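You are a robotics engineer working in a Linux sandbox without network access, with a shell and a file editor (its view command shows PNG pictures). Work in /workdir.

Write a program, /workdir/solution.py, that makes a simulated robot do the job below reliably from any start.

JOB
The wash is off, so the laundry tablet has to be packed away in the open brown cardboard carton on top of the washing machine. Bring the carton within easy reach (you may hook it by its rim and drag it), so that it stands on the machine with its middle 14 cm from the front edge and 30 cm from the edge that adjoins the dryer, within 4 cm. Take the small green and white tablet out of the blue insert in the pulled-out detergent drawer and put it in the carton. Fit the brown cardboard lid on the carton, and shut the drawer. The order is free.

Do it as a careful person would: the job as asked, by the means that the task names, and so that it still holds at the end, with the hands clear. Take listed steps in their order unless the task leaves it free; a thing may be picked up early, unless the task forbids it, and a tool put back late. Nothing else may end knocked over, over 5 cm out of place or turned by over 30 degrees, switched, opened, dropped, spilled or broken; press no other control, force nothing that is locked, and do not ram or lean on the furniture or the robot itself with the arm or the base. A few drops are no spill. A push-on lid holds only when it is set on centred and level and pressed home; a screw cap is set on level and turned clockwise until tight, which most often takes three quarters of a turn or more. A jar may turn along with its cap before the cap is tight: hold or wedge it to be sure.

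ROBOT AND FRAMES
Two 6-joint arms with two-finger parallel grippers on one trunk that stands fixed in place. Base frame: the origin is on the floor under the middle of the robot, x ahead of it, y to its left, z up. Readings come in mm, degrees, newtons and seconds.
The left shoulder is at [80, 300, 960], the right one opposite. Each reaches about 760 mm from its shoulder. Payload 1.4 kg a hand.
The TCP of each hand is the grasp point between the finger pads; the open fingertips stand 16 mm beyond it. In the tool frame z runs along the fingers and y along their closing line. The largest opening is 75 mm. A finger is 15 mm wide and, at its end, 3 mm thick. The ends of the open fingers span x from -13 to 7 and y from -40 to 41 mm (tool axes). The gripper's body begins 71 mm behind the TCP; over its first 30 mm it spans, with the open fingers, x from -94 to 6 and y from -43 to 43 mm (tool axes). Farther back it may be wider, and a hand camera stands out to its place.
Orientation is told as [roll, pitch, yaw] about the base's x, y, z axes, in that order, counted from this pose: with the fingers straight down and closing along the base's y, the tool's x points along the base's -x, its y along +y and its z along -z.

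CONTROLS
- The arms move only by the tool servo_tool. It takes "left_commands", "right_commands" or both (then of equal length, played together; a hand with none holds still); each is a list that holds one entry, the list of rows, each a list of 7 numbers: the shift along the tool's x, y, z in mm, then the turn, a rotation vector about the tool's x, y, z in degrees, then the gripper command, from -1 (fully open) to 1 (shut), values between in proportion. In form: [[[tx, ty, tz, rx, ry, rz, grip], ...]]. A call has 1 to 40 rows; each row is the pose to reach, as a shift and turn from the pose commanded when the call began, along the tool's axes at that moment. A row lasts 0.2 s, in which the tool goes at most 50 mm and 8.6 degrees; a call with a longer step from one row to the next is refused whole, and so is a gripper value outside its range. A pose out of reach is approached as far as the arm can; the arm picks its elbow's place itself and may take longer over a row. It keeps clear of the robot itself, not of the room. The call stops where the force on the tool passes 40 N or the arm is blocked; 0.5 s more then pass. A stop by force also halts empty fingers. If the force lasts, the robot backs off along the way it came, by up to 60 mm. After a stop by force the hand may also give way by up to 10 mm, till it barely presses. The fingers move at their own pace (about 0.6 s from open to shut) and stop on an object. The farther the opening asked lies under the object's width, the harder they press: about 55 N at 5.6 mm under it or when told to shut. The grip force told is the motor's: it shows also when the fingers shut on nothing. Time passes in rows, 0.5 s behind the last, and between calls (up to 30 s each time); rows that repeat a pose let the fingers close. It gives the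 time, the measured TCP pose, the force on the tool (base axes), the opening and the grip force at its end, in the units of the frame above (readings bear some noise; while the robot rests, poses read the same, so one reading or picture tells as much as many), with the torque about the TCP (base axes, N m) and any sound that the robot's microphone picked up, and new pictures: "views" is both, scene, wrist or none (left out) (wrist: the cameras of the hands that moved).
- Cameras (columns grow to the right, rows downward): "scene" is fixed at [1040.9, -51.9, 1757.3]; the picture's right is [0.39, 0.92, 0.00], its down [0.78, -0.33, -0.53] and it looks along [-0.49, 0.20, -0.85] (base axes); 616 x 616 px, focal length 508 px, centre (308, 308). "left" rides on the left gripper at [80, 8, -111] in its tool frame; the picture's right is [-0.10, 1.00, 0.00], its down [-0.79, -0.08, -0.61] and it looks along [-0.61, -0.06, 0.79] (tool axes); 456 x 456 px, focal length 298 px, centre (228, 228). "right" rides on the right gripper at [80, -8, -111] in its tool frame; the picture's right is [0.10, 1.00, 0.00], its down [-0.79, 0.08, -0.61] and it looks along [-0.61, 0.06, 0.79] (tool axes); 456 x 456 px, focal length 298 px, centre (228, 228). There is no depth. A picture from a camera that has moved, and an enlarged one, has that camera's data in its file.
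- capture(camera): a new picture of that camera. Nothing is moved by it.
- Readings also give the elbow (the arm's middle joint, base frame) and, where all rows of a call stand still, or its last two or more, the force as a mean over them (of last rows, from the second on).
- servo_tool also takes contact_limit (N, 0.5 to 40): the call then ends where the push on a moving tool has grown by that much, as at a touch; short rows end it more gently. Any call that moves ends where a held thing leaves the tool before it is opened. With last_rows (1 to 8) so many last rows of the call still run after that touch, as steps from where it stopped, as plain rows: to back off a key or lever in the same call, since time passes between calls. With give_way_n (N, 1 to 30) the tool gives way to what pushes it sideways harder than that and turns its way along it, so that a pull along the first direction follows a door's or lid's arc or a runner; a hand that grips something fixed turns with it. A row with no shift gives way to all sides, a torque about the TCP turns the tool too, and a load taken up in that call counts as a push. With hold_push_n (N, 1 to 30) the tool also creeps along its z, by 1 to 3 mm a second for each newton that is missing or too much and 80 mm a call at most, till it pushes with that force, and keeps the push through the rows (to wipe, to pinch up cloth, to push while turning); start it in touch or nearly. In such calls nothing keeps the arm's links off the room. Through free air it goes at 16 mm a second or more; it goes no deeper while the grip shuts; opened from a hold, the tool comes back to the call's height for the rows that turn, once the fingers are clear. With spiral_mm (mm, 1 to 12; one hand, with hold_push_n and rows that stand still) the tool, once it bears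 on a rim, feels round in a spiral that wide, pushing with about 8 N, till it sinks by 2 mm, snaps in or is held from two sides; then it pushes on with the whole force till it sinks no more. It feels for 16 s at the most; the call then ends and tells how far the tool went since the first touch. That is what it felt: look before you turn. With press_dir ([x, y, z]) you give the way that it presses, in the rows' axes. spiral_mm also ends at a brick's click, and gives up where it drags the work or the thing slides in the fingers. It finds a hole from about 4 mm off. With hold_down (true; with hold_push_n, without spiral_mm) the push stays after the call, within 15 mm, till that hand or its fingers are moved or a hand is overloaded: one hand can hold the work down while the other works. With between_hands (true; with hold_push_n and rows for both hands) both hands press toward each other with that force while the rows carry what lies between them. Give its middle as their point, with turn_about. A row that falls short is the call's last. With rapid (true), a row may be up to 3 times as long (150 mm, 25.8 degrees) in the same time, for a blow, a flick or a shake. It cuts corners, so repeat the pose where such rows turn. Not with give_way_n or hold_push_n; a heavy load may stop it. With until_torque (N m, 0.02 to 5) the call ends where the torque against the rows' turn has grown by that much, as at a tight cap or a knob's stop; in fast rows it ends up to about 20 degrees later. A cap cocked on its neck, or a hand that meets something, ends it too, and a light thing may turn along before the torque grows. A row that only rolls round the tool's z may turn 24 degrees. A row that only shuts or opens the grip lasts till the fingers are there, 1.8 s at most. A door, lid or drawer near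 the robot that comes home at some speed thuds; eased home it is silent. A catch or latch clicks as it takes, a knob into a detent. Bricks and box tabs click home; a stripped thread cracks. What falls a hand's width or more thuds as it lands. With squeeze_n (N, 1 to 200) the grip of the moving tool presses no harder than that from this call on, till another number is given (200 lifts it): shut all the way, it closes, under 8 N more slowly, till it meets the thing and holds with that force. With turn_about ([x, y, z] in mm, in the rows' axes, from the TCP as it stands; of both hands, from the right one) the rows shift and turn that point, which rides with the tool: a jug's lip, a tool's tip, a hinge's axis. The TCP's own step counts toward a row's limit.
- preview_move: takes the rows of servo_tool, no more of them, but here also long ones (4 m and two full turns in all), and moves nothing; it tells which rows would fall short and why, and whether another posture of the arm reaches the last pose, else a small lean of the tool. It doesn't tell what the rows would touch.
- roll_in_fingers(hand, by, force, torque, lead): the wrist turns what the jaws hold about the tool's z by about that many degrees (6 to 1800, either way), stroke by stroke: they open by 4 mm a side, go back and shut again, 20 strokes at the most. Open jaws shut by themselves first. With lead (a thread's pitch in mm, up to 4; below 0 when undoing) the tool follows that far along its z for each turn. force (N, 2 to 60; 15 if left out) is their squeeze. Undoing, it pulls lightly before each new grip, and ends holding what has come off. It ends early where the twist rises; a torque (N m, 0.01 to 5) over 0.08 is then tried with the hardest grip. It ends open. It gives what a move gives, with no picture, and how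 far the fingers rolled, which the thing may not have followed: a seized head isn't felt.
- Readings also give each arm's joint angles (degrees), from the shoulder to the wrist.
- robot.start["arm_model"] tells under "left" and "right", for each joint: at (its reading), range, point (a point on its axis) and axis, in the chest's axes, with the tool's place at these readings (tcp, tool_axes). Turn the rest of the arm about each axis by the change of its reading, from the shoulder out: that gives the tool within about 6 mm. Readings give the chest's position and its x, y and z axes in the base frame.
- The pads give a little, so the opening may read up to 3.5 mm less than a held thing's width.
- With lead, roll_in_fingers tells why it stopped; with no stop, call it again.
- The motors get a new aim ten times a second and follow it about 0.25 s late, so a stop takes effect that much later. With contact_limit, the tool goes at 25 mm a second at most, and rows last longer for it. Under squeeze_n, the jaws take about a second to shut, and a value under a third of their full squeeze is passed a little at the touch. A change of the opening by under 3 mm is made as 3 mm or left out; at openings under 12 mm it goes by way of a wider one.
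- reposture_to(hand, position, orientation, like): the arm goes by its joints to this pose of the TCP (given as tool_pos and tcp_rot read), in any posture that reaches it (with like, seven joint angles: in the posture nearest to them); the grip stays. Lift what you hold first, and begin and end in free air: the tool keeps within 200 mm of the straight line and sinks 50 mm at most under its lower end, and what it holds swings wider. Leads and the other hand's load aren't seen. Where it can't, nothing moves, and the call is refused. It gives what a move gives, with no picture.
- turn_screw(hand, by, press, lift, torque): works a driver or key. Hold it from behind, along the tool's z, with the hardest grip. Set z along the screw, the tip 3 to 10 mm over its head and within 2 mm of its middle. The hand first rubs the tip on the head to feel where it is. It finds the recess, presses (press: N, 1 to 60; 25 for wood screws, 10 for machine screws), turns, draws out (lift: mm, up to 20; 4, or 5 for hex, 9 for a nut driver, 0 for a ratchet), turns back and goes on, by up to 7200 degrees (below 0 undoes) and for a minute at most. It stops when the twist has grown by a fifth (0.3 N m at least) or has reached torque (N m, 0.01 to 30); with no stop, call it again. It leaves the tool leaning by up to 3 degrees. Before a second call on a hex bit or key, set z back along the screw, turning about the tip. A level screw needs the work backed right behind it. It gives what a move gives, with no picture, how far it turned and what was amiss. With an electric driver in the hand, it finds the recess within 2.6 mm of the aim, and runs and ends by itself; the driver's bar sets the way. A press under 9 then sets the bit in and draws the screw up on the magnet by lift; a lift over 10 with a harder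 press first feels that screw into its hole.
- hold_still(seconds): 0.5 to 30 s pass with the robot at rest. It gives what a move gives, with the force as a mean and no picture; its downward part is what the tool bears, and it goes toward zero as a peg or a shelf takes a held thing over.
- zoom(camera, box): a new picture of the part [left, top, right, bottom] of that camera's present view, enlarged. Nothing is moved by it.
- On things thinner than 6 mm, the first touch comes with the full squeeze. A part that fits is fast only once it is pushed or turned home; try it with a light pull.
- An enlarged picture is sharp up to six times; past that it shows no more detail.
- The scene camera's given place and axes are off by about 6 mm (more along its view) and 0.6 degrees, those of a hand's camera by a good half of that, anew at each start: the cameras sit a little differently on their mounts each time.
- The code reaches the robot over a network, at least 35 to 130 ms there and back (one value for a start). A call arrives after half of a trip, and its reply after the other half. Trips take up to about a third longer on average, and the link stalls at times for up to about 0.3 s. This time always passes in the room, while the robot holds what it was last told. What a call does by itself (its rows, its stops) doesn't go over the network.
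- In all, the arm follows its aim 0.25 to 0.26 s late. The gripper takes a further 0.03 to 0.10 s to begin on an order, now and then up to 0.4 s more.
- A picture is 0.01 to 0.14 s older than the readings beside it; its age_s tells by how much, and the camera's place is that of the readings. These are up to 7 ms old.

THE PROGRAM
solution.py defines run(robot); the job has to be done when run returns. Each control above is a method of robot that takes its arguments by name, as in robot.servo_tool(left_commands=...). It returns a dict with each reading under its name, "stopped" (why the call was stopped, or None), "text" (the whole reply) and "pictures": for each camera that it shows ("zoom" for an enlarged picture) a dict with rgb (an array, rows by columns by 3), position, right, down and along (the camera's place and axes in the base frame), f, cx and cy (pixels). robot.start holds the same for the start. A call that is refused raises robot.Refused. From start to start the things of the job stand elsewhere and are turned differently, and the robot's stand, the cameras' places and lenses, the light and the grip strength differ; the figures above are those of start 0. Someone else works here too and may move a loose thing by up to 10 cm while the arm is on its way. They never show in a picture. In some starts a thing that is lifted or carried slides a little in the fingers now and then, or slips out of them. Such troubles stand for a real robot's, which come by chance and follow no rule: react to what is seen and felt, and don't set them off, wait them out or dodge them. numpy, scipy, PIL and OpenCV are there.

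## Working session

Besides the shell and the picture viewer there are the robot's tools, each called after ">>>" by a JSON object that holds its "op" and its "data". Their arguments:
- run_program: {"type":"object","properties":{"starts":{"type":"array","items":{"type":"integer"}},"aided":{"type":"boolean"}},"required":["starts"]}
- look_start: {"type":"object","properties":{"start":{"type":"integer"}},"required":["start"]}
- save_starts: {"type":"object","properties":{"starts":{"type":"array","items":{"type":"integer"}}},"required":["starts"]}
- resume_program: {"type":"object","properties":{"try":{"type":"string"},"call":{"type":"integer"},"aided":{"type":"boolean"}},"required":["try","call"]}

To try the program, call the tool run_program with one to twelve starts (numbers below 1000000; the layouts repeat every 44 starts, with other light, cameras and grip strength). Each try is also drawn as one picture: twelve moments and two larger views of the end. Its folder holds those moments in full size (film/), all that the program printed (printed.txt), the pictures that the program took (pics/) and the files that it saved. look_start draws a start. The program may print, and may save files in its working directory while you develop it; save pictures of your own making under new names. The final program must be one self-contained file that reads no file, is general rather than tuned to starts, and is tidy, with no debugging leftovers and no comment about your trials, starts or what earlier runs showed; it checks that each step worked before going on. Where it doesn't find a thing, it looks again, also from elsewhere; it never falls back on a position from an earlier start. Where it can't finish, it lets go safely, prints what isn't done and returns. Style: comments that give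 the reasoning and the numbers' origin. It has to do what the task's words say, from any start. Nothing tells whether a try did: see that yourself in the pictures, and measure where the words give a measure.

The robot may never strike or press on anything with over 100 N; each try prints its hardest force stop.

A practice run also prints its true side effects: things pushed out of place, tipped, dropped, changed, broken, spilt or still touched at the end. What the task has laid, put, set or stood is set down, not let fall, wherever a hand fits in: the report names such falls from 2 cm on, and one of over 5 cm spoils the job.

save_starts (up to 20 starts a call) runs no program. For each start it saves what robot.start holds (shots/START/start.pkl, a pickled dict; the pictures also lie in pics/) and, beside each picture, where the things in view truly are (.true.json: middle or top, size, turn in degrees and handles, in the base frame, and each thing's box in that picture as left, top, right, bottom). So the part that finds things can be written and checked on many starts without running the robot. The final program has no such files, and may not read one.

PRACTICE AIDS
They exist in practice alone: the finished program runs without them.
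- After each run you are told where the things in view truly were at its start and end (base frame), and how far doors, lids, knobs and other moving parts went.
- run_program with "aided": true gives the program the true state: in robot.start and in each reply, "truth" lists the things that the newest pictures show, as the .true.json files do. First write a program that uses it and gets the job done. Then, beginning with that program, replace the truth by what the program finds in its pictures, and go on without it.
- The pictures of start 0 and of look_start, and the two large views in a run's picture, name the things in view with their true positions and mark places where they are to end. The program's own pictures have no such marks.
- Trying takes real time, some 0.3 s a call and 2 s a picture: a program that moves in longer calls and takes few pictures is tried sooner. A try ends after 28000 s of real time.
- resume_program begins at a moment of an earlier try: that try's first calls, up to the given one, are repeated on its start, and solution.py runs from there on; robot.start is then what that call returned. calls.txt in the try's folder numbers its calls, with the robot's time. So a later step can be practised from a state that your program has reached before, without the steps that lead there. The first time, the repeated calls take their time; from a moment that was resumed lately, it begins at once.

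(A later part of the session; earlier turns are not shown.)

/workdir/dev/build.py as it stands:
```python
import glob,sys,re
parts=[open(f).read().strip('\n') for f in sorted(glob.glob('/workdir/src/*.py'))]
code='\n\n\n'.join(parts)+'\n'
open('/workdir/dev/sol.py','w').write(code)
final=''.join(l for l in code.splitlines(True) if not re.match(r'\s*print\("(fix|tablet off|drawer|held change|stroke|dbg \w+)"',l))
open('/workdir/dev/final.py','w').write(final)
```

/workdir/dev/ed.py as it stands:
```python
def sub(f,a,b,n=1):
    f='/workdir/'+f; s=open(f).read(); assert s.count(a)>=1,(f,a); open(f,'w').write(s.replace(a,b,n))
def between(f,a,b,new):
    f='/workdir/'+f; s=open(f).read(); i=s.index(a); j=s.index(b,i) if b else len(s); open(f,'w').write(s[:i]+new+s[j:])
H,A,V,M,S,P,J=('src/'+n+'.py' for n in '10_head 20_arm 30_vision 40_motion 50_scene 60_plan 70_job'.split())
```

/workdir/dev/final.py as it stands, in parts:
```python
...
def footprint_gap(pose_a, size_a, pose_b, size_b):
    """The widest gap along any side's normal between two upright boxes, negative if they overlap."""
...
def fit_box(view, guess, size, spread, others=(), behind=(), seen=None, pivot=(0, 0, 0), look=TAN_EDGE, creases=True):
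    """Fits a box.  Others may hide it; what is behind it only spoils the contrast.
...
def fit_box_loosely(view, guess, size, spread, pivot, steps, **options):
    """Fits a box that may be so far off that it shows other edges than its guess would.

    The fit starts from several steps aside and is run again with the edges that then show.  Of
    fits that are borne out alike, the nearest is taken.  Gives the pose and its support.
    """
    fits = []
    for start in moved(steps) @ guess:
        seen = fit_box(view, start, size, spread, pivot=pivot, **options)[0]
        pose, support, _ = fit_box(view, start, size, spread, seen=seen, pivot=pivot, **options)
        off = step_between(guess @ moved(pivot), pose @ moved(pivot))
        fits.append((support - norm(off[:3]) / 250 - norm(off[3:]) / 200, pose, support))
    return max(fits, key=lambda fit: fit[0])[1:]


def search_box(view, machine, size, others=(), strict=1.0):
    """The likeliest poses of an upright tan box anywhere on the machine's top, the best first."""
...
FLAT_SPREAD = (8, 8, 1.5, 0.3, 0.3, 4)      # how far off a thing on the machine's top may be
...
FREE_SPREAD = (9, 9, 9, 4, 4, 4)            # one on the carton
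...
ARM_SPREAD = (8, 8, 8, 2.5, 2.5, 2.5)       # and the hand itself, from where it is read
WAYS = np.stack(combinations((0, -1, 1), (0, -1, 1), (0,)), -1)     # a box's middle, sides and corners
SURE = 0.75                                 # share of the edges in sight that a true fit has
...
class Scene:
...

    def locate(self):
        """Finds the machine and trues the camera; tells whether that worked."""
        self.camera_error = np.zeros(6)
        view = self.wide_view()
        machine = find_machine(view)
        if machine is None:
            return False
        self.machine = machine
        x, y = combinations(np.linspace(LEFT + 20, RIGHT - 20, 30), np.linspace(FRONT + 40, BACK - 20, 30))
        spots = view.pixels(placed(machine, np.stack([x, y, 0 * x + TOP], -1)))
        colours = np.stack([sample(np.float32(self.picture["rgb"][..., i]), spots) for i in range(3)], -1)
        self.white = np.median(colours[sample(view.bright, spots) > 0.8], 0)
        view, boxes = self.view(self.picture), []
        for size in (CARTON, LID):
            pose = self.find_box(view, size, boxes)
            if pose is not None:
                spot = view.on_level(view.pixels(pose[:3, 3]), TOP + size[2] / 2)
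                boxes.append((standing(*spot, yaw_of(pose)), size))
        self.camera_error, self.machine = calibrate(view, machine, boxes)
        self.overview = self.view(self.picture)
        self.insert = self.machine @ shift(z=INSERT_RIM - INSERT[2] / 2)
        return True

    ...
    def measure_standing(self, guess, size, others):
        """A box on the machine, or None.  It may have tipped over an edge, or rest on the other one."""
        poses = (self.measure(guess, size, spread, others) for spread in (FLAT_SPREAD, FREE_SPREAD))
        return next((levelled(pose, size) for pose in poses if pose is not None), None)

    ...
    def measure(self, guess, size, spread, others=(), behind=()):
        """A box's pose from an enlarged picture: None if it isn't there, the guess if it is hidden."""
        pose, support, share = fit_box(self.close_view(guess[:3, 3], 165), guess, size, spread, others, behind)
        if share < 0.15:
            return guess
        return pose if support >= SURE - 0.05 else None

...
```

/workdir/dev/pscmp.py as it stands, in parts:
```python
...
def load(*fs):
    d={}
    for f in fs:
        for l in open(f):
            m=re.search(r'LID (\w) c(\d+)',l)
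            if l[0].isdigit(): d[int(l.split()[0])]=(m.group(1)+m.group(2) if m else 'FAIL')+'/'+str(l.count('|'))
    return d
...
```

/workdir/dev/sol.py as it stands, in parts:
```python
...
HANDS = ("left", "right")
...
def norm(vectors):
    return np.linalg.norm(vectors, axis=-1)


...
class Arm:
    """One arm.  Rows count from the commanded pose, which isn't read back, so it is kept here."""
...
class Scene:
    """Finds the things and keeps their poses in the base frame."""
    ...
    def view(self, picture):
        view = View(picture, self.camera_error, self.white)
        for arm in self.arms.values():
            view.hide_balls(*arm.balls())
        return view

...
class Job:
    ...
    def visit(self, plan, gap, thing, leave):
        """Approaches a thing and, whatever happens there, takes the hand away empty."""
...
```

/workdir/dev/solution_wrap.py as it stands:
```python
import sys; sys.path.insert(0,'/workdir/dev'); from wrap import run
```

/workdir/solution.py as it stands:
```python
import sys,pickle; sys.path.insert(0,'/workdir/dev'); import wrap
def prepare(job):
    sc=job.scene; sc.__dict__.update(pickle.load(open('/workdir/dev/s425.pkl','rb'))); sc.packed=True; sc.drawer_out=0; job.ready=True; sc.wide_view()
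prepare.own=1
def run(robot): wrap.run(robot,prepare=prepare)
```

```bash
cd /workdir/dev; cat > e1.py <<'EOF'
from ed import *
between(S,"        fits = []\n        for strict in (1.0, 0.6, 0.35):","    def locate",'''        for spread in STANDING_SPREADS:
            fits = []
            for strict in (1.0, 0.6, 0.35):
                fits += [fit_box(view, pose, size, spread, others)
                         for pose in search_box(view, self.machine, size, others, strict)]
                fits = [(pose, support, share) for pose, support, share in fits
                        if share > 0.3 and all(footprint_gap(pose, size, *box) > -12 for box in beside)]
                pose, support, _ = max(fits, key=lambda fit: fit[1] * fit[2] ** 0.3, default=(None, 0, 0))
                if support >= SURE:
                    return pose
            # A third of the first box's outline may be lost against the other one, tan on tan.
            if support >= SURE - 0.17 and not others and spread == FLAT_SPREAD:
                return pose
        return None

''')
sub(S,'''        """A box on the machine, or None.  It may have tipped over an edge, or rest on the other one."""
        poses = (self.measure(guess, size, spread, others) for spread in (FLAT_SPREAD, FREE_SPREAD))''','''        poses = (self.measure(guess, size, spread, others) for spread in STANDING_SPREADS)''')
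sub(S,"WAYS = np.stack","STANDING_SPREADS = FLAT_SPREAD, FREE_SPREAD         # a box may have tipped over an edge, or rest on the other\nWAYS = np.stack")
EOF
python3 e1.py; python3 build.py; awk 'length>120' final.py; python3 unused.py
```

```text
(no output)
```

>>> {"op": "resume_program", "data": {"try": "055_start425", "call": 122, "aided": true}}

```text
start 425: the program ran to its end; ended at 283 s after 92 calls; force stops 0; side effects: none; picture: runs/057_start425/film.png
truly, at the start (base frame, mm): keepsake box middle [316.0, 824.0, 898.0], turned -67.0 degrees; washing machine top top [375.0, 672.0, 850.0], turned -45.0 degrees; laundry tablet middle [468.0, 315.0, 754.0], turned -45.0 degrees; keepsake box lid middle [183.0, 644.0, 862.0], turned 148.0 degrees; washing machine detergent drawer middle [486.0, 297.0, 763.0], slid to 170.0 (shut 0.0, open 170.0); detergent insert middle [468.0, 315.0, 766.0], turned 45.0 degrees; washing machine programme dial middle [540.0, 496.0, 779.0], turned to 0.0 degrees (shut 0.0, open 300.0); washing machine door middle [549.0, 494.0, 510.0], turned to 0.0 degrees (shut 0.0, open 125.0)
truly, at the end (base frame, mm): keepsake box middle [426.0, 611.0, 898.0], turned 8.0 degrees; keepsake box lid middle [427.0, 613.0, 936.0], turned -172.0 degrees; washing machine detergent drawer middle [366.0, 418.0, 763.0], slid to -0.0 (shut 0.0, open 170.0)
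truly, parts that move: washing machine detergent drawer slides from 0 (shut) to 170 (open) mm: 170 at the start, -0 to 170 on the way, -0 at the end; washing machine programme dial turns from 0 (shut) to 300 (open) degrees: 0 at the start, 0 to 0 on the way, 0 at the end; washing machine door turns from 0 (shut) to 125 (open) degrees: 0 at the start, 0 to 0 on the way, 0 at the end; washing machine start key slides from 0 (shut) to 2 (open) mm: -0 at the start, -0 to -0 on the way, -0 at the end; washing machine power key slides from 0 (shut) to 2 (open) mm: -0 at the start, -0 to -0 on the way, -0 at the end
put6 nudge46 press61 slide75 end92 <Done.>
```

```bash
cd /workdir; head -3 runs/057_start425/notes.txt | cut -c1-200; sed -n 1,30p runs/057_start425/trace.txt | grep -o "^[0-9]* [a-z_.]*\|carton (.*" | grep -B1 "^carton" | cut -c1-160; cp dev/solution_wrap.py solution.py
```

```text
[6] C(158,236,-38) L(-10,128,-76) carton[-0.4, 1.3, -12.0, 0.6] lid[-3.2, 0.6, 0.5, 0.2] -> put_lid_on left c40 dip12 1s
fix lid 0.93 [ 3. -7. -0.]
dbg finger [-12.2 -10.    0. ] -16.0 [-5.3 -1.5 -7.8  0.5  1.1 -0.1]
14 put_lid_on.take.grip.play
carton ([413.0, 595.0, 910.0], 8.0, 12) tablet ([391.0, 601.0, 872.0], -11.0, 12) lid ([373.0, 401.0, 862.0], 149.0, 1)
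--
17 put_lid_on.take.grip.play
carton ([413.0, 595.0, 910.0], 7.0, 11) tablet ([391.0, 601.0, 871.0], -11.0, 11) lid ([373.0, 401.0, 862.0], 149.0, 0)
--
25 put_lid_on.take.grip.play
carton ([414.0, 590.0, 898.0], 8.0, 0) tablet ([391.0, 603.0, 862.0], -11.0, 0) lid ([368.0, 395.0, 885.0], 153.0, 16)
```

>>> {"op": "run_program", "data": {"starts": [425,293,161,111,214,226,208,285], "aided": true}}

```text
start 425: the program ran to its end; ended at 373 s after 306 calls; force stops 0; side effects: none; picture: runs/058_start425/film.png
truly, at the start (base frame, mm): keepsake box middle [316.0, 824.0, 898.0], turned -67.0 degrees; washing machine top top [375.0, 672.0, 850.0], turned -45.0 degrees; laundry tablet middle [468.0, 315.0, 754.0], turned -45.0 degrees; keepsake box lid middle [183.0, 644.0, 862.0], turned 148.0 degrees; washing machine detergent drawer middle [486.0, 297.0, 763.0], slid to 170.0 (shut 0.0, open 170.0); detergent insert middle [468.0, 315.0, 766.0], turned 45.0 degrees; washing machine programme dial middle [540.0, 496.0, 779.0], turned to 0.0 degrees (shut 0.0, open 300.0); washing machine door middle [549.0, 494.0, 510.0], turned to 0.0 degrees (shut 0.0, open 125.0)
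truly, at the end (base frame, mm): keepsake box middle [430.0, 614.0, 898.0], turned 8.0 degrees; keepsake box lid middle [432.0, 614.0, 936.0], turned -172.0 degrees; washing machine detergent drawer middle [366.0, 418.0, 763.0], slid to -0.0 (shut 0.0, open 170.0)
truly, parts that move: washing machine detergent drawer slides from 0 (shut) to 170 (open) mm: 170 at the start, -0 to 170 on the way, -0 at the end; washing machine programme dial turns from 0 (shut) to 300 (open) degrees: 0 at the start, 0 to 0 on the way, 0 at the end; washing machine door turns from 0 (shut) to 125 (open) degrees: 0 at the start, 0 to 0 on the way, 0 at the end; washing machine start key slides from 0 (shut) to 2 (open) mm: -0 at the start, -0 to -0 on the way, -0 at the end; washing machine power key slides from 0 (shut) to 2 (open) mm: -0 at the start, -0 to -0 on the way, -0 at the end; tumble dryer programme dial turns from 0 (shut) to 210 (open) degrees: 0 at the start, 0 to 0 on the way, 0 at the end
pack12 shut41 slide86 drag104 put150 nudge191 nudge207 nudge226 nudge242 nudge260 press273 slide286 end306 <Done.>

start 293: the program ran to its end; ended at 252 s after 188 calls; force stops 0; side effects: none; picture: runs/058_start293/film.png
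truly, at the start (base frame, mm): keepsake box middle [316.0, 824.0, 898.0], turned -67.0 degrees; washing machine top top [375.0, 672.0, 850.0], turned -45.0 degrees; laundry tablet middle [468.0, 315.0, 754.0], turned -45.0 degrees; keepsake box lid middle [183.0, 644.0, 862.0], turned 148.0 degrees; washing machine detergent drawer middle [486.0, 297.0, 763.0], slid to 170.0 (shut 0.0, open 170.0); detergent insert middle [468.0, 315.0, 766.0], turned 45.0 degrees; washing machine programme dial middle [540.0, 496.0, 779.0], turned to 0.0 degrees (shut 0.0, open 300.0)
truly, at the end (base frame, mm): keepsake box middle [417.0, 595.0, 898.0], turned 12.0 degrees; keepsake box lid middle [418.0, 597.0, 936.0], turned -168.0 degrees; washing machine detergent drawer middle [366.0, 418.0, 763.0], slid to -0.0 (shut 0.0, open 170.0)
truly, parts that move: washing machine detergent drawer slides from 0 (shut) to 170 (open) mm: 170 at the start, -0 to 170 on the way, -0 at the end; washing machine programme dial turns from 0 (shut) to 300 (open) degrees: 0 at the start, 0 to 0 on the way, 0 at the end; washing machine door turns from 0 (shut) to 125 (open) degrees: 0 at the start, 0 to 0 on the way, 0 at the end; washing machine start key slides from 0 (shut) to 2 (open) mm: -0 at the start, -0 to -0 on the way, -0 at the end; washing machine power key slides from 0 (shut) to 2 (open) mm: -0 at the start, -0 to -0 on the way, -0 at the end; tumble dryer programme dial turns from 0 (shut) to 210 (open) degrees: 0 at the start, 0 to 0 on the way, 0 at the end
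pack12 shut39 slide68 drag86 put120 nudge159 press175 end188 <Done.>

start 161: the program ran to its end; ended at 281 s after 218 calls; force stops 0; side effects: none; picture: runs/058_start161/film.png
truly, at the start (base frame, mm): keepsake box middle [316.0, 824.0, 898.0], turned -67.0 degrees; washing machine top top [375.0, 672.0, 850.0], turned -45.0 degrees; laundry tablet middle [468.0, 315.0, 754.0], turned -45.0 degrees; keepsake box lid middle [183.0, 644.0, 862.0], turned 148.0 degrees; washing machine detergent drawer middle [486.0, 297.0, 763.0], slid to 170.0 (shut 0.0, open 170.0); detergent insert middle [468.0, 315.0, 766.0], turned 45.0 degrees; washing machine programme dial middle [540.0, 496.0, 779.0], turned to 0.0 degrees (shut 0.0, open 300.0)
truly, at the end (base frame, mm): keepsake box middle [418.0, 598.0, 898.0], turned 9.0 degrees; washing machine top top [375.0, 672.0, 850.0], turned -45.0 degrees; keepsake box lid middle [420.0, 599.0, 936.0], turned -171.0 degrees; washing machine detergent drawer middle [366.0, 418.0, 763.0], slid to -0.0 (shut 0.0, open 170.0)
truly, parts that move: washing machine detergent drawer slides from 0 (shut) to 170 (open) mm: 170 at the start, -0 to 170 on the way, -0 at the end; washing machine programme dial turns from 0 (shut) to 300 (open) degrees: 0 at the start, 0 to 0 on the way, 0 at the end; washing machine door turns from 0 (shut) to 125 (open) degrees: 0 at the start, 0 to 0 on the way, 0 at the end; washing machine start key slides from 0 (shut) to 2 (open) mm: -0 at the start, -0 to -0 on the way, -0 at the end; washing machine power key slides from 0 (shut) to 2 (open) mm: -0 at the start, -0 to -0 on the way, -0 at the end; tumble dryer programme dial turns from 0 (shut) to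 210 (open) degrees: 0 at the start, 0 to 0 on the way, 0 at the end
pack12 shut43 slide87 drag106 put149 nudge189 press204 end218 <Done.>

start 111: the program ran to its end; ended at 296 s after 215 calls; force stops 0; side effects: none; picture: runs/058_start111/film.png
truly, at the start (base frame, mm): keepsake box middle [712.0, 526.0, 898.0], turned -88.0 degrees; washing machine top top [590.0, 360.0, 850.0], turned -90.0 degrees; laundry tablet middle [404.0, 42.0, 754.0], turned -90.0 degrees; keepsake box lid middle [387.0, 458.0, 862.0], turned -135.0 degrees; washing machine detergent drawer middle [404.0, 17.0, 763.0], slid to 170.0 (shut 0.0, open 170.0); washing machine programme dial middle [582.0, 119.0, 779.0], turned to 0.0 degrees (shut 0.0, open 300.0); detergent insert middle [404.0, 42.0, 766.0], turned 0.0 degrees; laundry soap bar middle [810.0, 310.0, 864.0], turned -90.0 degrees; washing machine start key middle [777.0, 127.0, 775.0], slid to -0.0 (shut 0.0, open 2.0)
truly, at the end (base frame, mm): keepsake box middle [596.0, 276.0, 898.0], turned -42.0 degrees; keepsake box lid middle [597.0, 276.0, 936.0], turned 138.0 degrees; washing machine detergent drawer middle [404.0, 187.0, 763.0], slid to -0.0 (shut 0.0, open 170.0)
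truly, parts that move: washing machine detergent drawer slides from 0 (shut) to 170 (open) mm: 170 at the start, -0 to 170 on the way, -0 at the end; washing machine programme dial turns from 0 (shut) to 300 (open) degrees: 0 at the start, 0 to 0 on the way, 0 at the end; washing machine start key slides from 0 (shut) to 2 (open) mm: -0 at the start, -0 to -0 on the way, -0 at the end; washing machine power key slides from 0 (shut) to 2 (open) mm: -0 at the start, -0 to -0 on the way, -0 at the end; washing machine door turns from 0 (shut) to 125 (open) degrees: 0 at the start, 0 to 0 on the way, 0 at the end
drag12 pack35 shut61 slide81 <the finger has slipped on the lid> slide98 drag115 put142 nudge184 press201 end215 <Done.>

start 214: the program ran to its end; ended at 331 s after 252 calls; force stops 0; side effects: none; picture: runs/058_start214/film.png
truly, at the start (base frame, mm): keepsake box middle [766.0, 364.0, 898.0], turned 11.0 degrees; washing machine top top [640.0, 210.0, 850.0], turned -90.0 degrees; laundry tablet middle [454.0, -108.0, 754.0], turned -90.0 degrees; keepsake box lid middle [460.0, 246.0, 862.0], turned -6.0 degrees; washing machine detergent drawer middle [454.0, -133.0, 763.0], slid to 170.0 (shut 0.0, open 170.0); detergent insert middle [454.0, -108.0, 766.0], turned 0.0 degrees; washing machine programme dial middle [632.0, -31.0, 779.0], turned to 0.0 degrees (shut 0.0, open 300.0)
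truly, at the end (base frame, mm): keepsake box middle [624.0, 143.0, 898.0], turned -62.0 degrees; keepsake box lid middle [624.0, 144.0, 936.0], turned -62.0 degrees; washing machine detergent drawer middle [454.0, 37.0, 763.0], slid to -0.0 (shut 0.0, open 170.0)
truly, parts that move: washing machine detergent drawer slides from 0 (shut) to 170 (open) mm: 170 at the start, -0 to 170 on the way, -0 at the end; washing machine programme dial turns from 0 (shut) to 300 (open) degrees: 0 at the start, 0 to 0 on the way, 0 at the end; washing machine door turns from 0 (shut) to 125 (open) degrees: 0 at the start, 0 to 0 on the way, 0 at the end; washing machine start key slides from 0 (shut) to 2 (open) mm: -0 at the start, -0 to -0 on the way, -0 at the end; washing machine power key slides from 0 (shut) to 2 (open) mm: -0 at the start, -0 to -0 on the way, -0 at the end
drag12 drag40 pack64 shut95 slide131 <the lid has been moved> slide139 drag160 put179 nudge222 press238 end252 <Done.>

start 226: the program ran to its end; ended at 350 s after 250 calls; force stops 0; side effects: none; picture: runs/058_start226/film.png
truly, at the start (base frame, mm): keepsake box middle [732.0, 395.0, 898.0], turned -19.0 degrees; washing machine top top [590.0, 260.0, 850.0], turned -90.0 degrees; laundry tablet middle [404.0, -58.0, 754.0], turned -90.0 degrees; keepsake box lid middle [411.0, 251.0, 862.0], turned 13.0 degrees; washing machine detergent drawer middle [404.0, -83.0, 763.0], slid to 170.0 (shut 0.0, open 170.0); detergent insert middle [404.0, -58.0, 766.0], turned 0.0 degrees; washing machine programme dial middle [582.0, 19.0, 779.0], turned to 0.0 degrees (shut 0.0, open 300.0)
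truly, at the end (base frame, mm): keepsake box middle [583.0, 196.0, 898.0], turned -67.0 degrees; keepsake box lid middle [584.0, 198.0, 936.0], turned -67.0 degrees; washing machine detergent drawer middle [404.0, 87.0, 763.0], slid to 0.0 (shut 0.0, open 170.0)
truly, parts that move: washing machine detergent drawer slides from 0 (shut) to 170 (open) mm: 170 at the start, 0 to 170 on the way, 0 at the end; washing machine programme dial turns from 0 (shut) to 300 (open) degrees: 0 at the start, 0 to 0 on the way, 0 at the end; washing machine start key slides from 0 (shut) to 2 (open) mm: -0 at the start, -0 to -0 on the way, -0 at the end; washing machine power key slides from 0 (shut) to 2 (open) mm: -0 at the start, -0 to -0 on the way, -0 at the end; washing machine door turns from 0 (shut) to 125 (open) degrees: 0 at the start, 0 to 0 on the way, 0 at the end
drag12 pack35 shut66 slide87 drag110 put139 <the lid isn't to be seen in the hand> put163 <the lid isn't to be seen in the hand> put189 nudge221 press236 end250 <Done.>

start 208: the program ran to its end; ended at 276 s after 198 calls; force stops 0; side effects: none; picture: runs/058_start208/film.png
truly, at the start (base frame, mm): keepsake box middle [681.0, 357.0, 898.0], turned 37.0 degrees; washing machine top top [640.0, 210.0, 850.0], turned -90.0 degrees; laundry tablet middle [454.0, -108.0, 754.0], turned -90.0 degrees; keepsake box lid middle [445.0, 108.0, 862.0], turned 46.0 degrees; washing machine detergent drawer middle [454.0, -133.0, 763.0], slid to 170.0 (shut 0.0, open 170.0); detergent insert middle [454.0, -108.0, 766.0], turned 0.0 degrees; washing machine programme dial middle [632.0, -31.0, 779.0], turned to 0.0 degrees (shut 0.0, open 300.0)
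truly, at the end (base frame, mm): keepsake box middle [641.0, 120.0, 898.0], turned 37.0 degrees; washing machine top top [640.0, 210.0, 850.0], turned -90.0 degrees; keepsake box lid middle [642.0, 121.0, 936.0], turned 37.0 degrees; washing machine detergent drawer middle [454.0, 37.0, 763.0], slid to -0.0 (shut 0.0, open 170.0)
truly, parts that move: washing machine detergent drawer slides from 0 (shut) to 170 (open) mm: 170 at the start, -0 to 170 on the way, -0 at the end; washing machine programme dial turns from 0 (shut) to 300 (open) degrees: 0 at the start, 0 to 0 on the way, 0 at the end; washing machine door turns from 0 (shut) to 125 (open) degrees: 0 at the start, 0 to 0 on the way, 0 at the end; washing machine power key slides from 0 (shut) to 2 (open) mm: -0 at the start, -0 to -0 on the way, -0 at the end; washing machine start key slides from 0 (shut) to 2 (open) mm: -0 at the start, -0 to -0 on the way, -0 at the end
drag12 pack34 shut65 slide90 drag109 put134 nudge169 press185 end198 <Done.>

start 285: the program ran to its end; ended at 300 s after 222 calls; force stops 0; side effects: none; picture: runs/058_start285/film.png
truly, at the start (base frame, mm): keepsake box middle [389.0, 895.0, 898.0], turned 133.0 degrees; washing machine top top [375.0, 672.0, 850.0], turned -45.0 degrees; laundry tablet middle [468.0, 315.0, 754.0], turned -45.0 degrees; keepsake box lid middle [281.0, 613.0, 862.0], turned -15.0 degrees; washing machine detergent drawer middle [486.0, 297.0, 763.0], slid to 170.0 (shut 0.0, open 170.0); detergent insert middle [468.0, 315.0, 766.0], turned 45.0 degrees; washing machine programme dial middle [540.0, 496.0, 779.0], turned to 0.0 degrees (shut 0.0, open 300.0); washing machine door middle [549.0, 494.0, 510.0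], turned to 0.0 degrees (shut 0.0, open 125.0)
truly, at the end (base frame, mm): keepsake box middle [417.0, 596.0, 898.0], turned -169.0 degrees; keepsake box lid middle [416.0, 597.0, 936.0], turned 11.0 degrees; washing machine detergent drawer middle [366.0, 418.0, 763.0], slid to -0.0 (shut 0.0, open 170.0)
truly, parts that move: washing machine detergent drawer slides from 0 (shut) to 170 (open) mm: 170 at the start, -0 to 170 on the way, -0 at the end; washing machine programme dial turns from 0 (shut) to 300 (open) degrees: 0 at the start, 0 to 0 on the way, 0 at the end; washing machine door turns from 0 (shut) to 125 (open) degrees: 0 at the start, 0 to 0 on the way, 0 at the end; washing machine start key slides from 0 (shut) to 2 (open) mm: -0 at the start, -0 to -0 on the way, -0 at the end; washing machine power key slides from 0 (shut) to 2 (open) mm: -0 at the start, -0 to -0 on the way, -0 at the end; tumble dryer programme dial turns from 0 (shut) to 210 (open) degrees: 0 at the start, 0 to 0 on the way, 0 at the end
drag12 pack31 shut59 slide101 drag121 drag143 put162 nudge192 press207 end222 <Done.>
```

```bash
cd /workdir/dev; cat > t6.py <<'EOF'
import glob,re,sys,numpy as np
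for f in sorted(glob.glob(f'/workdir/runs/{sys.argv[1]}*/trace.txt')):
    L=open(f).read().split('\n'); last=None; o=[]; F=0
    for i,l in enumerate(L):
        m=re.search(r"carton \(\[(.*?)\], (.*?), (.*?)\)",l)
        if 'drag_carton.visit.grip' in l: o.append(f"=>z{float(last.group(1).split(',')[2])-898:.0f}/{last.group(3)} F{F:.0f} |"); F=0
        if m: last=m
        g=re.search(r"F(\[.*?\])",l)
        if g and 'drag_carton' in l: F=max(F,np.linalg.norm(eval(g.group(1))))
        if 'true_carton.measure' in l: o.append(f"z{float(last.group(1).split(',')[2])-898:.0f}/{last.group(3)}")
    print(f.split('/')[-2],*o)
EOF
python3 t6.py 058; grep -A40 "put_lid_on" ../runs/058_start425/notes.txt | grep -v "^fix" | cut -c1-150 | head -24; grep -A20 "put_lid_on" ../runs/058_start226/notes.txt | cut -c1-150 | head -16
```

```text
058_start111 z2/1 z2/1 =>z2/1 F12 | z4/2 z3/2 z3/1 =>z3/1 F10 |
058_start161 z4/2 z4/2 z10/6 z10/6 z7/3 z0/0 =>z0/0 F12 |
058_start208 z2/2 z2/2 =>z2/2 F8 | z1/1 z2/1 =>z2/1 F11 |
058_start214 z1/1 z0/0 z2/1 =>z2/1 F12 | z0/0 z0/0 =>z0/0 F11 | z0/0 z0/0 =>z0/0 F11 |
058_start226 z3/2 z2/2 =>z2/2 F13 | z3/3 z3/2 z2/2 z2/2 =>z2/2 F8 |
058_start285 z2/1 =>z2/1 F14 | z1/0 z0/0 z0/0 =>z0/0 F14 | z0/0 z0/0 =>z0/0 F9 |
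058_start293 z4/2 z4/2 z12/6 z4/2 z13/3 z1/1 =>z1/1 F13 |
058_start425 z4/2 z4/2 z14/5 z0/0 z9/2 z0/0 =>z0/0 F15 |
[150] C(172,222,-39) L(-10,127,-77) carton[-2.5, 1.8, 0.0, -0.1] lid[-3.4, 0.5, 0.5, -0.2] -> put_lid_on left c80 dip12 1s
dbg finger [-11.7  -9.9   0. ] -10.0 [-3.  -0.4 -5.4  0.9  1.6 -0.5]
dbg finger [ 5.4 -9.4  0. ] 0.88 [-6.2 -0.9 -4.1 -0.4  4.1 -0.3]
held change [ 8.4 -6.3 -8.5 -2.1 -0.9 -2.1]
dbg rise -5.7
[191] C(151,243,-39) L(136,214,-40) carton[-0.6, 1.9, 0.0, -0.1] lid[-0.7, 2.9, -1.4, 0.5] -> nudge_lid left c3 dip22 0s
stroke 40 [  9. -13.  58.]
stroke 21 [ 9.  6. 58.]
[207] C(153,246,-41) L(164,242,-43) carton[-1.0, 4.7, 0.0, -1.8] lid[1.3, 3.1, 1.4, -0.1] -> nudge_lid left c22 dip62 0s
stroke 12 [10.  6. 59.]
stroke 14 [16. -1. 51.]
[226] C(151,243,-39) L(161,234,-39) carton[-0.4, 1.3, 0.0, 0.3] lid[2.1, 3.1, 1.4, -0.1] -> nudge_lid left c32 dip62 0s
[242] C(120,268,-38) L(130,261,-39) carton[-0.6, 0.3, 0.0, 1.4] lid[0.6, 2.4, 0.6, 0.1] -> nudge_lid left c31 dip62 0s
[260] C(90,293,-38) L(100,283,-38) carton[-1.0, 1.7, 0.0, -0.1] lid[1.2, 2.0, -0.6, -0.3] -> nudge_lid left c24 dip76 0s
[273] C(81,300,-37) L(82,300,-39) carton[-0.4, 1.0, 0.0, 0.6] lid[1.1, 2.2, 2.1, -0.5] -> press_lid left c1 dip65 0s
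[286] C(81,300,-38) L(82,300,-39) carton[-0.3, 1.1, 0.0, 0.5] lid[1.2, 2.3, 2.1, -0.5] -> slide_lid left c0 dip78 to (179,238,-38) 0s
[306] C(185,236,-37) L(187,234,-37) carton[1.0, 1.9, 0.0, 0.1] lid[1.6, 1.8, 0.8, 0.0] -> None  0s
Done.
[139] C(175,241,-65) L(10,140,13) carton[-0.2, 1.6, 0.0, -0.1] lid[-1.9, 0.7, 0.5, 0.1] -> put_lid_on right c16 dip12 1s
fix lid 0.97 [ 5.  3. -3.]
dbg finger [-3.2  2.3  0. ] 0.9 [-5.9  5.5 -7.  -1.7  0.2  0.2]
Setback: the lid isn't to be seen in the hand
[163] C(175,241,-65) L(5,152,21) carton[-0.3, 1.7, 0.0, -0.1] lid[-1.8, 0.7, 0.5, -0.1] -> put_lid_on right c26 dip12 2s
fix lid 1.0 [ 4.  3. -3.]
dbg finger [-4.3  0.6  0. ] 0.92 [-3.8  4.9 -5.6 -1.8  0.5  0.8]
Setback: the lid isn't to be seen in the hand
[189] C(175,241,-65) L(-4,166,28) carton[-0.2, 1.6, 0.0, -0.1] lid[-1.2, 1.6, 0.5, 0.1] -> put_lid_on right c37 dip12 2s
fix lid 1.0 [ 5.  3. -3.]
dbg finger [-1.4  1.1  0. ] 0.93 [-10.8   4.9 -10.6  -0.   -0.1  -0.5]
held change [-4.8 -7.6 -2.   0.5 -0.  -0.9]
dbg rise -5.7
[221] C(169,250,-67) L(146,237,-67) carton[0.4, 1.1, 0.0, 0.4] lid[5.2, -2.5, 1.3, 0.4] -> nudge_lid right c0 dip4 0s
fix lid 1.0 [-1. -2. -2.]
stroke 35 [-2. 16. 48.]
```

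```bash
cd /workdir/dev; grep -n "measure_held" ../runs/058_start226/trace.txt | cut -c1-120; cat > t7.py <<'EOF'
import pickle,types,cv2,numpy as np,sys
from sol import *
np.set_printoptions(suppress=True)
d='/workdir/runs/058_start226/'
log=pickle.load(open(d+'log.pkl','rb')); sts=[pickle.loads(v)[0] for v in pickle.load(open(d+'states.pkl','rb')).values()]
st=sts[5]; ims=[]
for l in open(d+'trace.txt'):
    if 'measure_held' not in l: continue
    n=int(l.split()[0])-1; r=log[n][2]
    link=types.SimpleNamespace(readings=log[n-1][2]); arms={h:Arm(link,h) for h in HANDS}; s=Scene(link,arms); s.camera_error,s.white=st['camera_error'],st['white']
    v=s.view(r['pictures']['zoom']); im=np.ascontiguousarray(r['pictures']['zoom']['rgb'][...,::-1]); im[v.cover<1e5,2]=150
    print(n+1,[(t['centre'],t['yaw'],t['tilt']) for t in r['truth'] if t['name'].endswith('box lid')], arms['right'].opening)
    ims.append(cv2.resize(im,(300,300)))
cv2.imwrite('m.png',np.hstack(ims))
EOF
OMP_NUM_THREADS=1 python3 t7.py
```

```text
176:154 put_lid_on.measure_held.close_view 
206:180 put_lid_on.measure_held.close_view  lid ([401.0, 94.0, 903.0], 29.0, 38)
233:203 put_lid_on.measure_held.close_view 
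237:207 put_lid_on.hold_lid_over_carton.measure_held.close_view 
154 [([410.0, 78.0, 908.0], 20.0, 37)] 22.8
180 [([401.0, 94.0, 903.0], 29.0, 38)] 26.1
203 [([403.0, 108.0, 930.0], 28.0, 11)] 24.3
207 [([556.0, 151.0, 1004.0], -66.0, 10)] 24.3
```

View /workdir/dev/m.png

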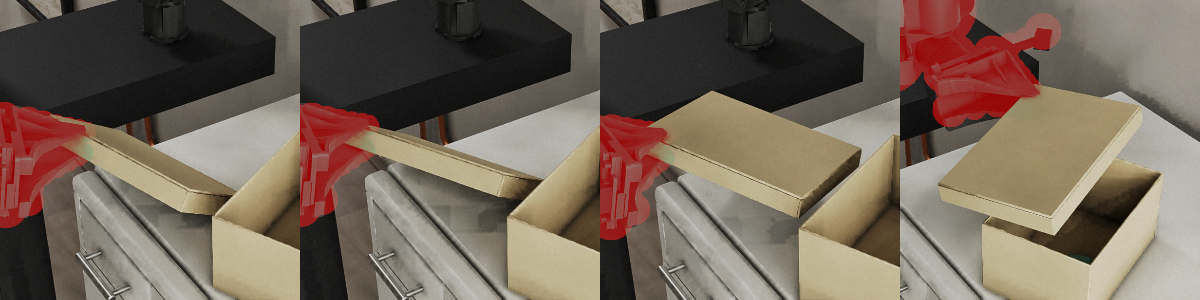

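```bash
cd /workdir; cp dev/final.py solution.py; cp dev/final.py dev/final_059.py; grep -n "print(" solution.py
```

```text
2360:                print("Setback:", setback)
2374:        print("Not done: " + "; ".join(missing) if missing else "Done.")
```

>>> {"op": "run_program", "data": {"starts": [431,432,433,434,435,436,437,438,439,440,441]}}

```text
start 431: the program ran to its end; ended at 227 s after 169 calls; force stops 0; side effects: none; picture: runs/059_start431/film.png
truly, at the start (base frame, mm): keepsake box middle [696.0, 227.0, 898.0], turned 102.0 degrees; washing machine top top [640.0, 210.0, 850.0], turned -90.0 degrees; laundry tablet middle [454.0, -108.0, 754.0], turned -90.0 degrees; keepsake box lid middle [455.0, 358.0, 862.0], turned -24.0 degrees; washing machine detergent drawer middle [454.0, -133.0, 763.0], slid to 170.0 (shut 0.0, open 170.0); detergent insert middle [454.0, -108.0, 766.0], turned 0.0 degrees; washing machine programme dial middle [632.0, -31.0, 779.0], turned to 0.0 degrees (shut 0.0, open 300.0)
truly, at the end (base frame, mm): keepsake box middle [626.0, 151.0, 898.0], turned 100.0 degrees; keepsake box lid middle [626.0, 152.0, 936.0], turned -80.0 degrees; washing machine detergent drawer middle [454.0, 37.0, 763.0], slid to -0.0 (shut 0.0, open 170.0)
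truly, parts that move: washing machine detergent drawer slides from 0 (shut) to 170 (open) mm: 170 at the start, -0 to 170 on the way, -0 at the end; washing machine programme dial turns from 0 (shut) to 300 (open) degrees: 0 at the start, 0 to 0 on the way, 0 at the end; washing machine start key slides from 0 (shut) to 2 (open) mm: -0 at the start, -0 to -0 on the way, -0 at the end; washing machine door turns from 0 (shut) to 125 (open) degrees: 0 at the start, 0 to 0 on the way, 0 at the end
Done.

start 432: the program ran to its end; ended at 305 s after 212 calls; force stops 0; side effects: none; picture: runs/059_start432/film.png
truly, at the start (base frame, mm): keepsake box middle [767.0, 321.0, 898.0], turned -149.0 degrees; washing machine top top [590.0, 260.0, 850.0], turned -90.0 degrees; laundry tablet middle [404.0, -58.0, 754.0], turned -90.0 degrees; keepsake box lid middle [430.0, 269.0, 862.0], turned 47.0 degrees; washing machine detergent drawer middle [404.0, -83.0, 763.0], slid to 170.0 (shut 0.0, open 170.0); detergent insert middle [404.0, -58.0, 766.0], turned 0.0 degrees; washing machine programme dial middle [582.0, 19.0, 779.0], turned to 0.0 degrees (shut 0.0, open 300.0)
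truly, at the end (base frame, mm): keepsake box middle [595.0, 190.0, 898.0], turned 139.0 degrees; washing machine top top [590.0, 260.0, 850.0], turned -90.0 degrees; keepsake box lid middle [596.0, 189.0, 936.0], turned -41.0 degrees; washing machine detergent drawer middle [404.0, 87.0, 763.0], slid to -0.0 (shut 0.0, open 170.0)
truly, parts that move: washing machine detergent drawer slides from 0 (shut) to 170 (open) mm: 170 at the start, -0 to 170 on the way, -0 at the end; washing machine programme dial turns from 0 (shut) to 300 (open) degrees: 0 at the start, 0 to 0 on the way, 0 at the end; washing machine start key slides from 0 (shut) to 2 (open) mm: -0 at the start, -0 to -0 on the way, -0 at the end; washing machine power key slides from 0 (shut) to 2 (open) mm: -0 at the start, -0 to -0 on the way, -0 at the end; washing machine door turns from 0 (shut) to 125 (open) degrees: 0 at the start, 0 to 0 on the way, 0 at the end
Setback: the lid has been moved
Done.

start 433: the program ran to its end; ended at 242 s after 167 calls; force stops 0; side effects: none; picture: runs/059_start433/film.png
truly, at the start (base frame, mm): keepsake box middle [642.0, 373.0, 898.0], turned 90.0 degrees; washing machine top top [640.0, 210.0, 850.0], turned -90.0 degrees; laundry tablet middle [454.0, -108.0, 754.0], turned -90.0 degrees; keepsake box lid middle [470.0, 73.0, 862.0], turned 147.0 degrees; washing machine detergent drawer middle [454.0, -133.0, 763.0], slid to 170.0 (shut 0.0, open 170.0); detergent insert middle [454.0, -108.0, 766.0], turned 0.0 degrees; washing machine programme dial middle [632.0, -31.0, 779.0], turned to 0.0 degrees (shut 0.0, open 300.0)
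truly, at the end (base frame, mm): keepsake box middle [631.0, 144.0, 898.0], turned 89.0 degrees; keepsake box lid middle [631.0, 145.0, 936.0], turned 89.0 degrees; washing machine detergent drawer middle [454.0, 37.0, 763.0], slid to -0.0 (shut 0.0, open 170.0)
truly, parts that move: washing machine detergent drawer slides from 0 (shut) to 170 (open) mm: 170 at the start, -0 to 170 on the way, -0 at the end; washing machine programme dial turns from 0 (shut) to 300 (open) degrees: 0 at the start, 0 to 0 on the way, 0 at the end; washing machine door turns from 0 (shut) to 125 (open) degrees: 0 at the start, 0 to 0 on the way, 0 at the end; washing machine start key slides from 0 (shut) to 2 (open) mm: -0 at the start, -0 to -0 on the way, -0 at the end; washing machine power key slides from 0 (shut) to 2 (open) mm: -0 at the start, -0 to -0 on the way, -0 at the end
Done.

start 434: the program ran to its end; ended at 312 s after 222 calls; force stops 0; side effects: none; picture: runs/059_start434/film.png
truly, at the start (base frame, mm): keepsake box middle [766.0, 364.0, 898.0], turned 11.0 degrees; washing machine top top [640.0, 210.0, 850.0], turned -90.0 degrees; laundry tablet middle [454.0, -108.0, 754.0], turned -90.0 degrees; keepsake box lid middle [460.0, 246.0, 862.0], turned -6.0 degrees; washing machine detergent drawer middle [454.0, -133.0, 763.0], slid to 170.0 (shut 0.0, open 170.0); detergent insert middle [454.0, -108.0, 766.0], turned 0.0 degrees; washing machine programme dial middle [632.0, -31.0, 779.0], turned to 0.0 degrees (shut 0.0, open 300.0)
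truly, at the end (base frame, mm): keepsake box middle [623.0, 138.0, 898.0], turned -64.0 degrees; washing machine top top [640.0, 210.0, 850.0], turned -90.0 degrees; keepsake box lid middle [623.0, 140.0, 936.0], turned -64.0 degrees; washing machine detergent drawer middle [454.0, 37.0, 763.0], slid to -0.0 (shut 0.0, open 170.0)
truly, parts that move: washing machine detergent drawer slides from 0 (shut) to 170 (open) mm: 170 at the start, -0 to 170 on the way, -0 at the end; washing machine programme dial turns from 0 (shut) to 300 (open) degrees: 0 at the start, 0 to 0 on the way, 0 at the end; washing machine start key slides from 0 (shut) to 2 (open) mm: -0 at the start, -0 to -0 on the way, -0 at the end; washing machine power key slides from 0 (shut) to 2 (open) mm: -0 at the start, -0 to -0 on the way, -0 at the end; washing machine door turns from 0 (shut) to 125 (open) degrees: 0 at the start, 0 to 0 on the way, 0 at the end
Done.

start 435: the program ran to its end; ended at 254 s after 177 calls; force stops 0; side effects: none; picture: runs/059_start435/film.png
truly, at the start (base frame, mm): keepsake box middle [656.0, 290.0, 898.0], turned -145.0 degrees; laundry tablet middle [454.0, -58.0, 754.0], turned -90.0 degrees; keepsake box lid middle [443.0, 269.0, 862.0], turned -96.0 degrees; washing machine detergent drawer middle [454.0, -83.0, 763.0], slid to 170.0 (shut 0.0, open 170.0); detergent insert middle [454.0, -58.0, 766.0], turned 0.0 degrees; washing machine programme dial middle [632.0, 19.0, 779.0], turned to 0.0 degrees (shut 0.0, open 300.0)
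truly, at the end (base frame, mm): keepsake box middle [630.0, 188.0, 898.0], turned -99.0 degrees; keepsake box lid middle [631.0, 189.0, 936.0], turned -99.0 degrees; washing machine detergent drawer middle [454.0, 87.0, 763.0], slid to -0.0 (shut 0.0, open 170.0)
truly, parts that move: washing machine detergent drawer slides from 0 (shut) to 170 (open) mm: 170 at the start, -0 to 170 on the way, -0 at the end; washing machine programme dial turns from 0 (shut) to 300 (open) degrees: 0 at the start, 0 to 0 on the way, 0 at the end; washing machine door turns from 0 (shut) to 125 (open) degrees: 0 at the start, 0 to 0 on the way, 0 at the end; washing machine start key slides from 0 (shut) to 2 (open) mm: -0 at the start, -0 to -0 on the way, -0 at the end; washing machine power key slides from 0 (shut) to 2 (open) mm: -0 at the start, -0 to -0 on the way, -0 at the end
Done.

start 436: the program ran to its end; ended at 368 s after 271 calls; force stops 0; side effects: none; picture: runs/059_start436/film.png
truly, at the start (base frame, mm): keepsake box middle [758.0, 370.0, 898.0], turned 42.0 degrees; washing machine top top [690.0, 260.0, 850.0], turned -90.0 degrees; laundry tablet middle [504.0, -58.0, 754.0], turned -90.0 degrees; keepsake box lid middle [483.0, 342.0, 862.0], turned -78.0 degrees; washing machine detergent drawer middle [504.0, -83.0, 763.0], slid to 170.0 (shut 0.0, open 170.0); detergent insert middle [504.0, -58.0, 766.0], turned 0.0 degrees; washing machine programme dial middle [682.0, 19.0, 779.0], turned to 0.0 degrees (shut 0.0, open 300.0)
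truly, at the end (base frame, mm): keepsake box middle [682.0, 197.0, 898.0], turned 88.0 degrees; keepsake box lid middle [683.0, 198.0, 936.0], turned -92.0 degrees; washing machine detergent drawer middle [504.0, 87.0, 763.0], slid to -0.0 (shut 0.0, open 170.0)
truly, parts that move: washing machine detergent drawer slides from 0 (shut) to 170 (open) mm: 170 at the start, -0 to 170 on the way, -0 at the end; washing machine programme dial turns from 0 (shut) to 300 (open) degrees: 0 at the start, 0 to 0 on the way, 0 at the end; washing machine start key slides from 0 (shut) to 2 (open) mm: -0 at the start, -0 to -0 on the way, -0 at the end; washing machine power key slides from 0 (shut) to 2 (open) mm: -0 at the start, -0 to -0 on the way, -0 at the end; washing machine door turns from 0 (shut) to 125 (open) degrees: 0 at the start, 0 to 0 on the way, 0 at the end
Setback: the carton has been moved too far to put the tablet in
Done.

start 437: the program ran to its end; ended at 308 s after 233 calls; force stops 0; side effects: none; picture: runs/059_start437/film.png
truly, at the start (base frame, mm): keepsake box middle [734.0, 314.0, 898.0], turned -97.0 degrees; washing machine top top [690.0, 210.0, 850.0], turned -90.0 degrees; laundry tablet middle [504.0, -108.0, 754.0], turned -90.0 degrees; keepsake box lid middle [523.0, 265.0, 862.0], turned -98.0 degrees; washing machine detergent drawer middle [504.0, -133.0, 763.0], slid to 170.0 (shut 0.0, open 170.0); detergent insert middle [504.0, -108.0, 766.0], turned 0.0 degrees; washing machine programme dial middle [682.0, -31.0, 779.0], turned to 0.0 degrees (shut 0.0, open 300.0)
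truly, at the end (base frame, mm): keepsake box middle [673.0, 146.0, 898.0], turned -158.0 degrees; washing machine top top [690.0, 210.0, 850.0], turned -90.0 degrees; keepsake box lid middle [671.0, 147.0, 936.0], turned -158.0 degrees; washing machine detergent drawer middle [504.0, 37.0, 763.0], slid to -0.0 (shut 0.0, open 170.0)
truly, parts that move: washing machine detergent drawer slides from 0 (shut) to 170 (open) mm: 170 at the start, -0 to 170 on the way, -0 at the end; washing machine programme dial turns from 0 (shut) to 300 (open) degrees: 0 at the start, 0 to 0 on the way, 0 at the end; washing machine door turns from 0 (shut) to 125 (open) degrees: 0 at the start, 0 to 0 on the way, 0 at the end
Done.

start 438: the program ran to its end; ended at 275 s after 205 calls; force stops 0; side effects: none; picture: runs/059_start438/film.png
truly, at the start (base frame, mm): keepsake box middle [781.0, 365.0, 898.0], turned 129.0 degrees; washing machine top top [640.0, 310.0, 850.0], turned -90.0 degrees; laundry tablet middle [454.0, -8.0, 754.0], turned -90.0 degrees; keepsake box lid middle [467.0, 371.0, 862.0], turned -38.0 degrees; washing machine detergent drawer middle [454.0, -33.0, 763.0], slid to 170.0 (shut 0.0, open 170.0); detergent insert middle [454.0, -8.0, 766.0], turned 0.0 degrees; washing machine programme dial middle [632.0, 69.0, 779.0], turned to 0.0 degrees (shut 0.0, open 300.0)
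truly, at the end (base frame, mm): keepsake box middle [632.0, 225.0, 898.0], turned 130.0 degrees; washing machine top top [640.0, 310.0, 850.0], turned -90.0 degrees; keepsake box lid middle [633.0, 226.0, 936.0], turned -50.0 degrees; washing machine detergent drawer middle [454.0, 137.0, 763.0], slid to -0.0 (shut 0.0, open 170.0)
truly, parts that move: washing machine detergent drawer slides from 0 (shut) to 170 (open) mm: 170 at the start, -0 to 170 on the way, -0 at the end; washing machine programme dial turns from 0 (shut) to 300 (open) degrees: 0 at the start, 0 to 0 on the way, 0 at the end; washing machine start key slides from 0 (shut) to 2 (open) mm: -0 at the start, -0 to -0 on the way, -0 at the end; washing machine power key slides from 0 (shut) to 2 (open) mm: -0 at the start, -0 to -0 on the way, -0 at the end; washing machine door turns from 0 (shut) to 125 (open) degrees: 0 at the start, 0 to 0 on the way, 0 at the end
Done.

start 439: the program ran to its end; ended at 349 s after 249 calls; force stops 0; side effects: none; picture: runs/059_start439/film.png
truly, at the start (base frame, mm): keepsake box middle [735.0, 449.0, 898.0], turned 51.0 degrees; washing machine top top [640.0, 310.0, 850.0], turned -90.0 degrees; laundry tablet middle [454.0, -8.0, 754.0], turned -90.0 degrees; keepsake box lid middle [442.0, 432.0, 862.0], turned -22.0 degrees; washing machine detergent drawer middle [454.0, -33.0, 763.0], slid to 170.0 (shut 0.0, open 170.0); detergent insert middle [454.0, -8.0, 766.0], turned 0.0 degrees
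truly, at the end (base frame, mm): keepsake box middle [640.0, 228.0, 898.0], turned 126.0 degrees; washing machine top top [640.0, 310.0, 850.0], turned -90.0 degrees; keepsake box lid middle [640.0, 229.0, 936.0], turned -54.0 degrees; washing machine detergent drawer middle [454.0, 137.0, 763.0], slid to -0.0 (shut 0.0, open 170.0)
truly, parts that move: washing machine detergent drawer slides from 0 (shut) to 170 (open) mm: 170 at the start, -0 to 170 on the way, -0 at the end; washing machine start key slides from 0 (shut) to 2 (open) mm: -0 at the start, -0 to -0 on the way, -0 at the end; washing machine power key slides from 0 (shut) to 2 (open) mm: -0 at the start, -0 to -0 on the way, -0 at the end; washing machine door turns from 0 (shut) to 125 (open) degrees: 0 at the start, 0 to 0 on the way, 0 at the end
Setback: the lid has been moved
Done.

start 440: the program ran to its end; ended at 295 s after 218 calls; force stops 0; side effects: none; picture: runs/059_start440/film.png
truly, at the start (base frame, mm): keepsake box middle [744.0, 394.0, 898.0], turned -14.0 degrees; washing machine top top [590.0, 260.0, 850.0], turned -90.0 degrees; laundry tablet middle [404.0, -58.0, 754.0], turned -90.0 degrees; keepsake box lid middle [388.0, 355.0, 862.0], turned -89.0 degrees; washing machine detergent drawer middle [404.0, -83.0, 763.0], slid to 170.0 (shut 0.0, open 170.0); detergent insert middle [404.0, -58.0, 766.0], turned 0.0 degrees; washing machine programme dial middle [582.0, 19.0, 779.0], turned to 0.0 degrees (shut 0.0, open 300.0); laundry soap bar middle [810.0, 206.0, 864.0], turned -90.0 degrees; washing machine start key middle [777.0, 27.0, 775.0], slid to -0.0 (shut 0.0, open 2.0); washing machine power key middle [832.0, 27.0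, 775.0], slid to -0.0 (shut 0.0, open 2.0)
truly, at the end (base frame, mm): keepsake box middle [577.0, 189.0, 898.0], turned -87.0 degrees; keepsake box lid middle [578.0, 190.0, 936.0], turned -87.0 degrees; washing machine detergent drawer middle [404.0, 87.0, 763.0], slid to -0.0 (shut 0.0, open 170.0)
truly, parts that move: washing machine detergent drawer slides from 0 (shut) to 170 (open) mm: 170 at the start, -0 to 170 on the way, -0 at the end; washing machine programme dial turns from 0 (shut) to 300 (open) degrees: 0 at the start, 0 to 0 on the way, 0 at the end; washing machine start key slides from 0 (shut) to 2 (open) mm: -0 at the start, -0 to -0 on the way, -0 at the end; washing machine power key slides from 0 (shut) to 2 (open) mm: -0 at the start, -0 to -0 on the way, -0 at the end; washing machine door turns from 0 (shut) to 125 (open) degrees: 0 at the start, 0 to 0 on the way, 0 at the end
Done.

start 441: the program ran to its end; ended at 414 s after 300 calls; force stops 0; side effects: none; picture: runs/059_start441/film.png
truly, at the start (base frame, mm): keepsake box middle [743.0, 327.0, 898.0], turned 96.0 degrees; washing machine top top [640.0, 310.0, 850.0], turned -90.0 degrees; laundry tablet middle [454.0, -8.0, 754.0], turned -90.0 degrees; keepsake box lid middle [467.0, 380.0, 862.0], turned -34.0 degrees; washing machine detergent drawer middle [454.0, -33.0, 763.0], slid to 170.0 (shut 0.0, open 170.0); detergent insert middle [454.0, -8.0, 766.0], turned 0.0 degrees; washing machine programme dial middle [632.0, 69.0, 779.0], turned to 0.0 degrees (shut 0.0, open 300.0)
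truly, at the end (base frame, mm): keepsake box middle [634.0, 209.0, 898.0], turned 123.0 degrees; keepsake box lid middle [635.0, 209.0, 936.0], turned -57.0 degrees; washing machine detergent drawer middle [454.0, 137.0, 763.0], slid to -0.0 (shut 0.0, open 170.0)
truly, parts that move: washing machine detergent drawer slides from 0 (shut) to 170 (open) mm: 170 at the start, -0 to 170 on the way, -0 at the end; washing machine programme dial turns from 0 (shut) to 300 (open) degrees: 0 at the start, 0 to 0 on the way, 0 at the end; washing machine start key slides from 0 (shut) to 2 (open) mm: -0 at the start, -0 to -0 on the way, -0 at the end; washing machine power key slides from 0 (shut) to 2 (open) mm: -0 at the start, -0 to -0 on the way, -0 at the end; washing machine drum turns from 0 (shut) to 360 (open) degrees: 0 at the start, 0 to 0 on the way, 0 at the end; washing machine door turns from 0 (shut) to 125 (open) degrees: 0 at the start, 0 to 0 on the way, 0 at the end
Setback: stopped in row 3 (right hand): the arm was blocked (forearm on something outside); the commanded pose is now the measured one
Done.
```

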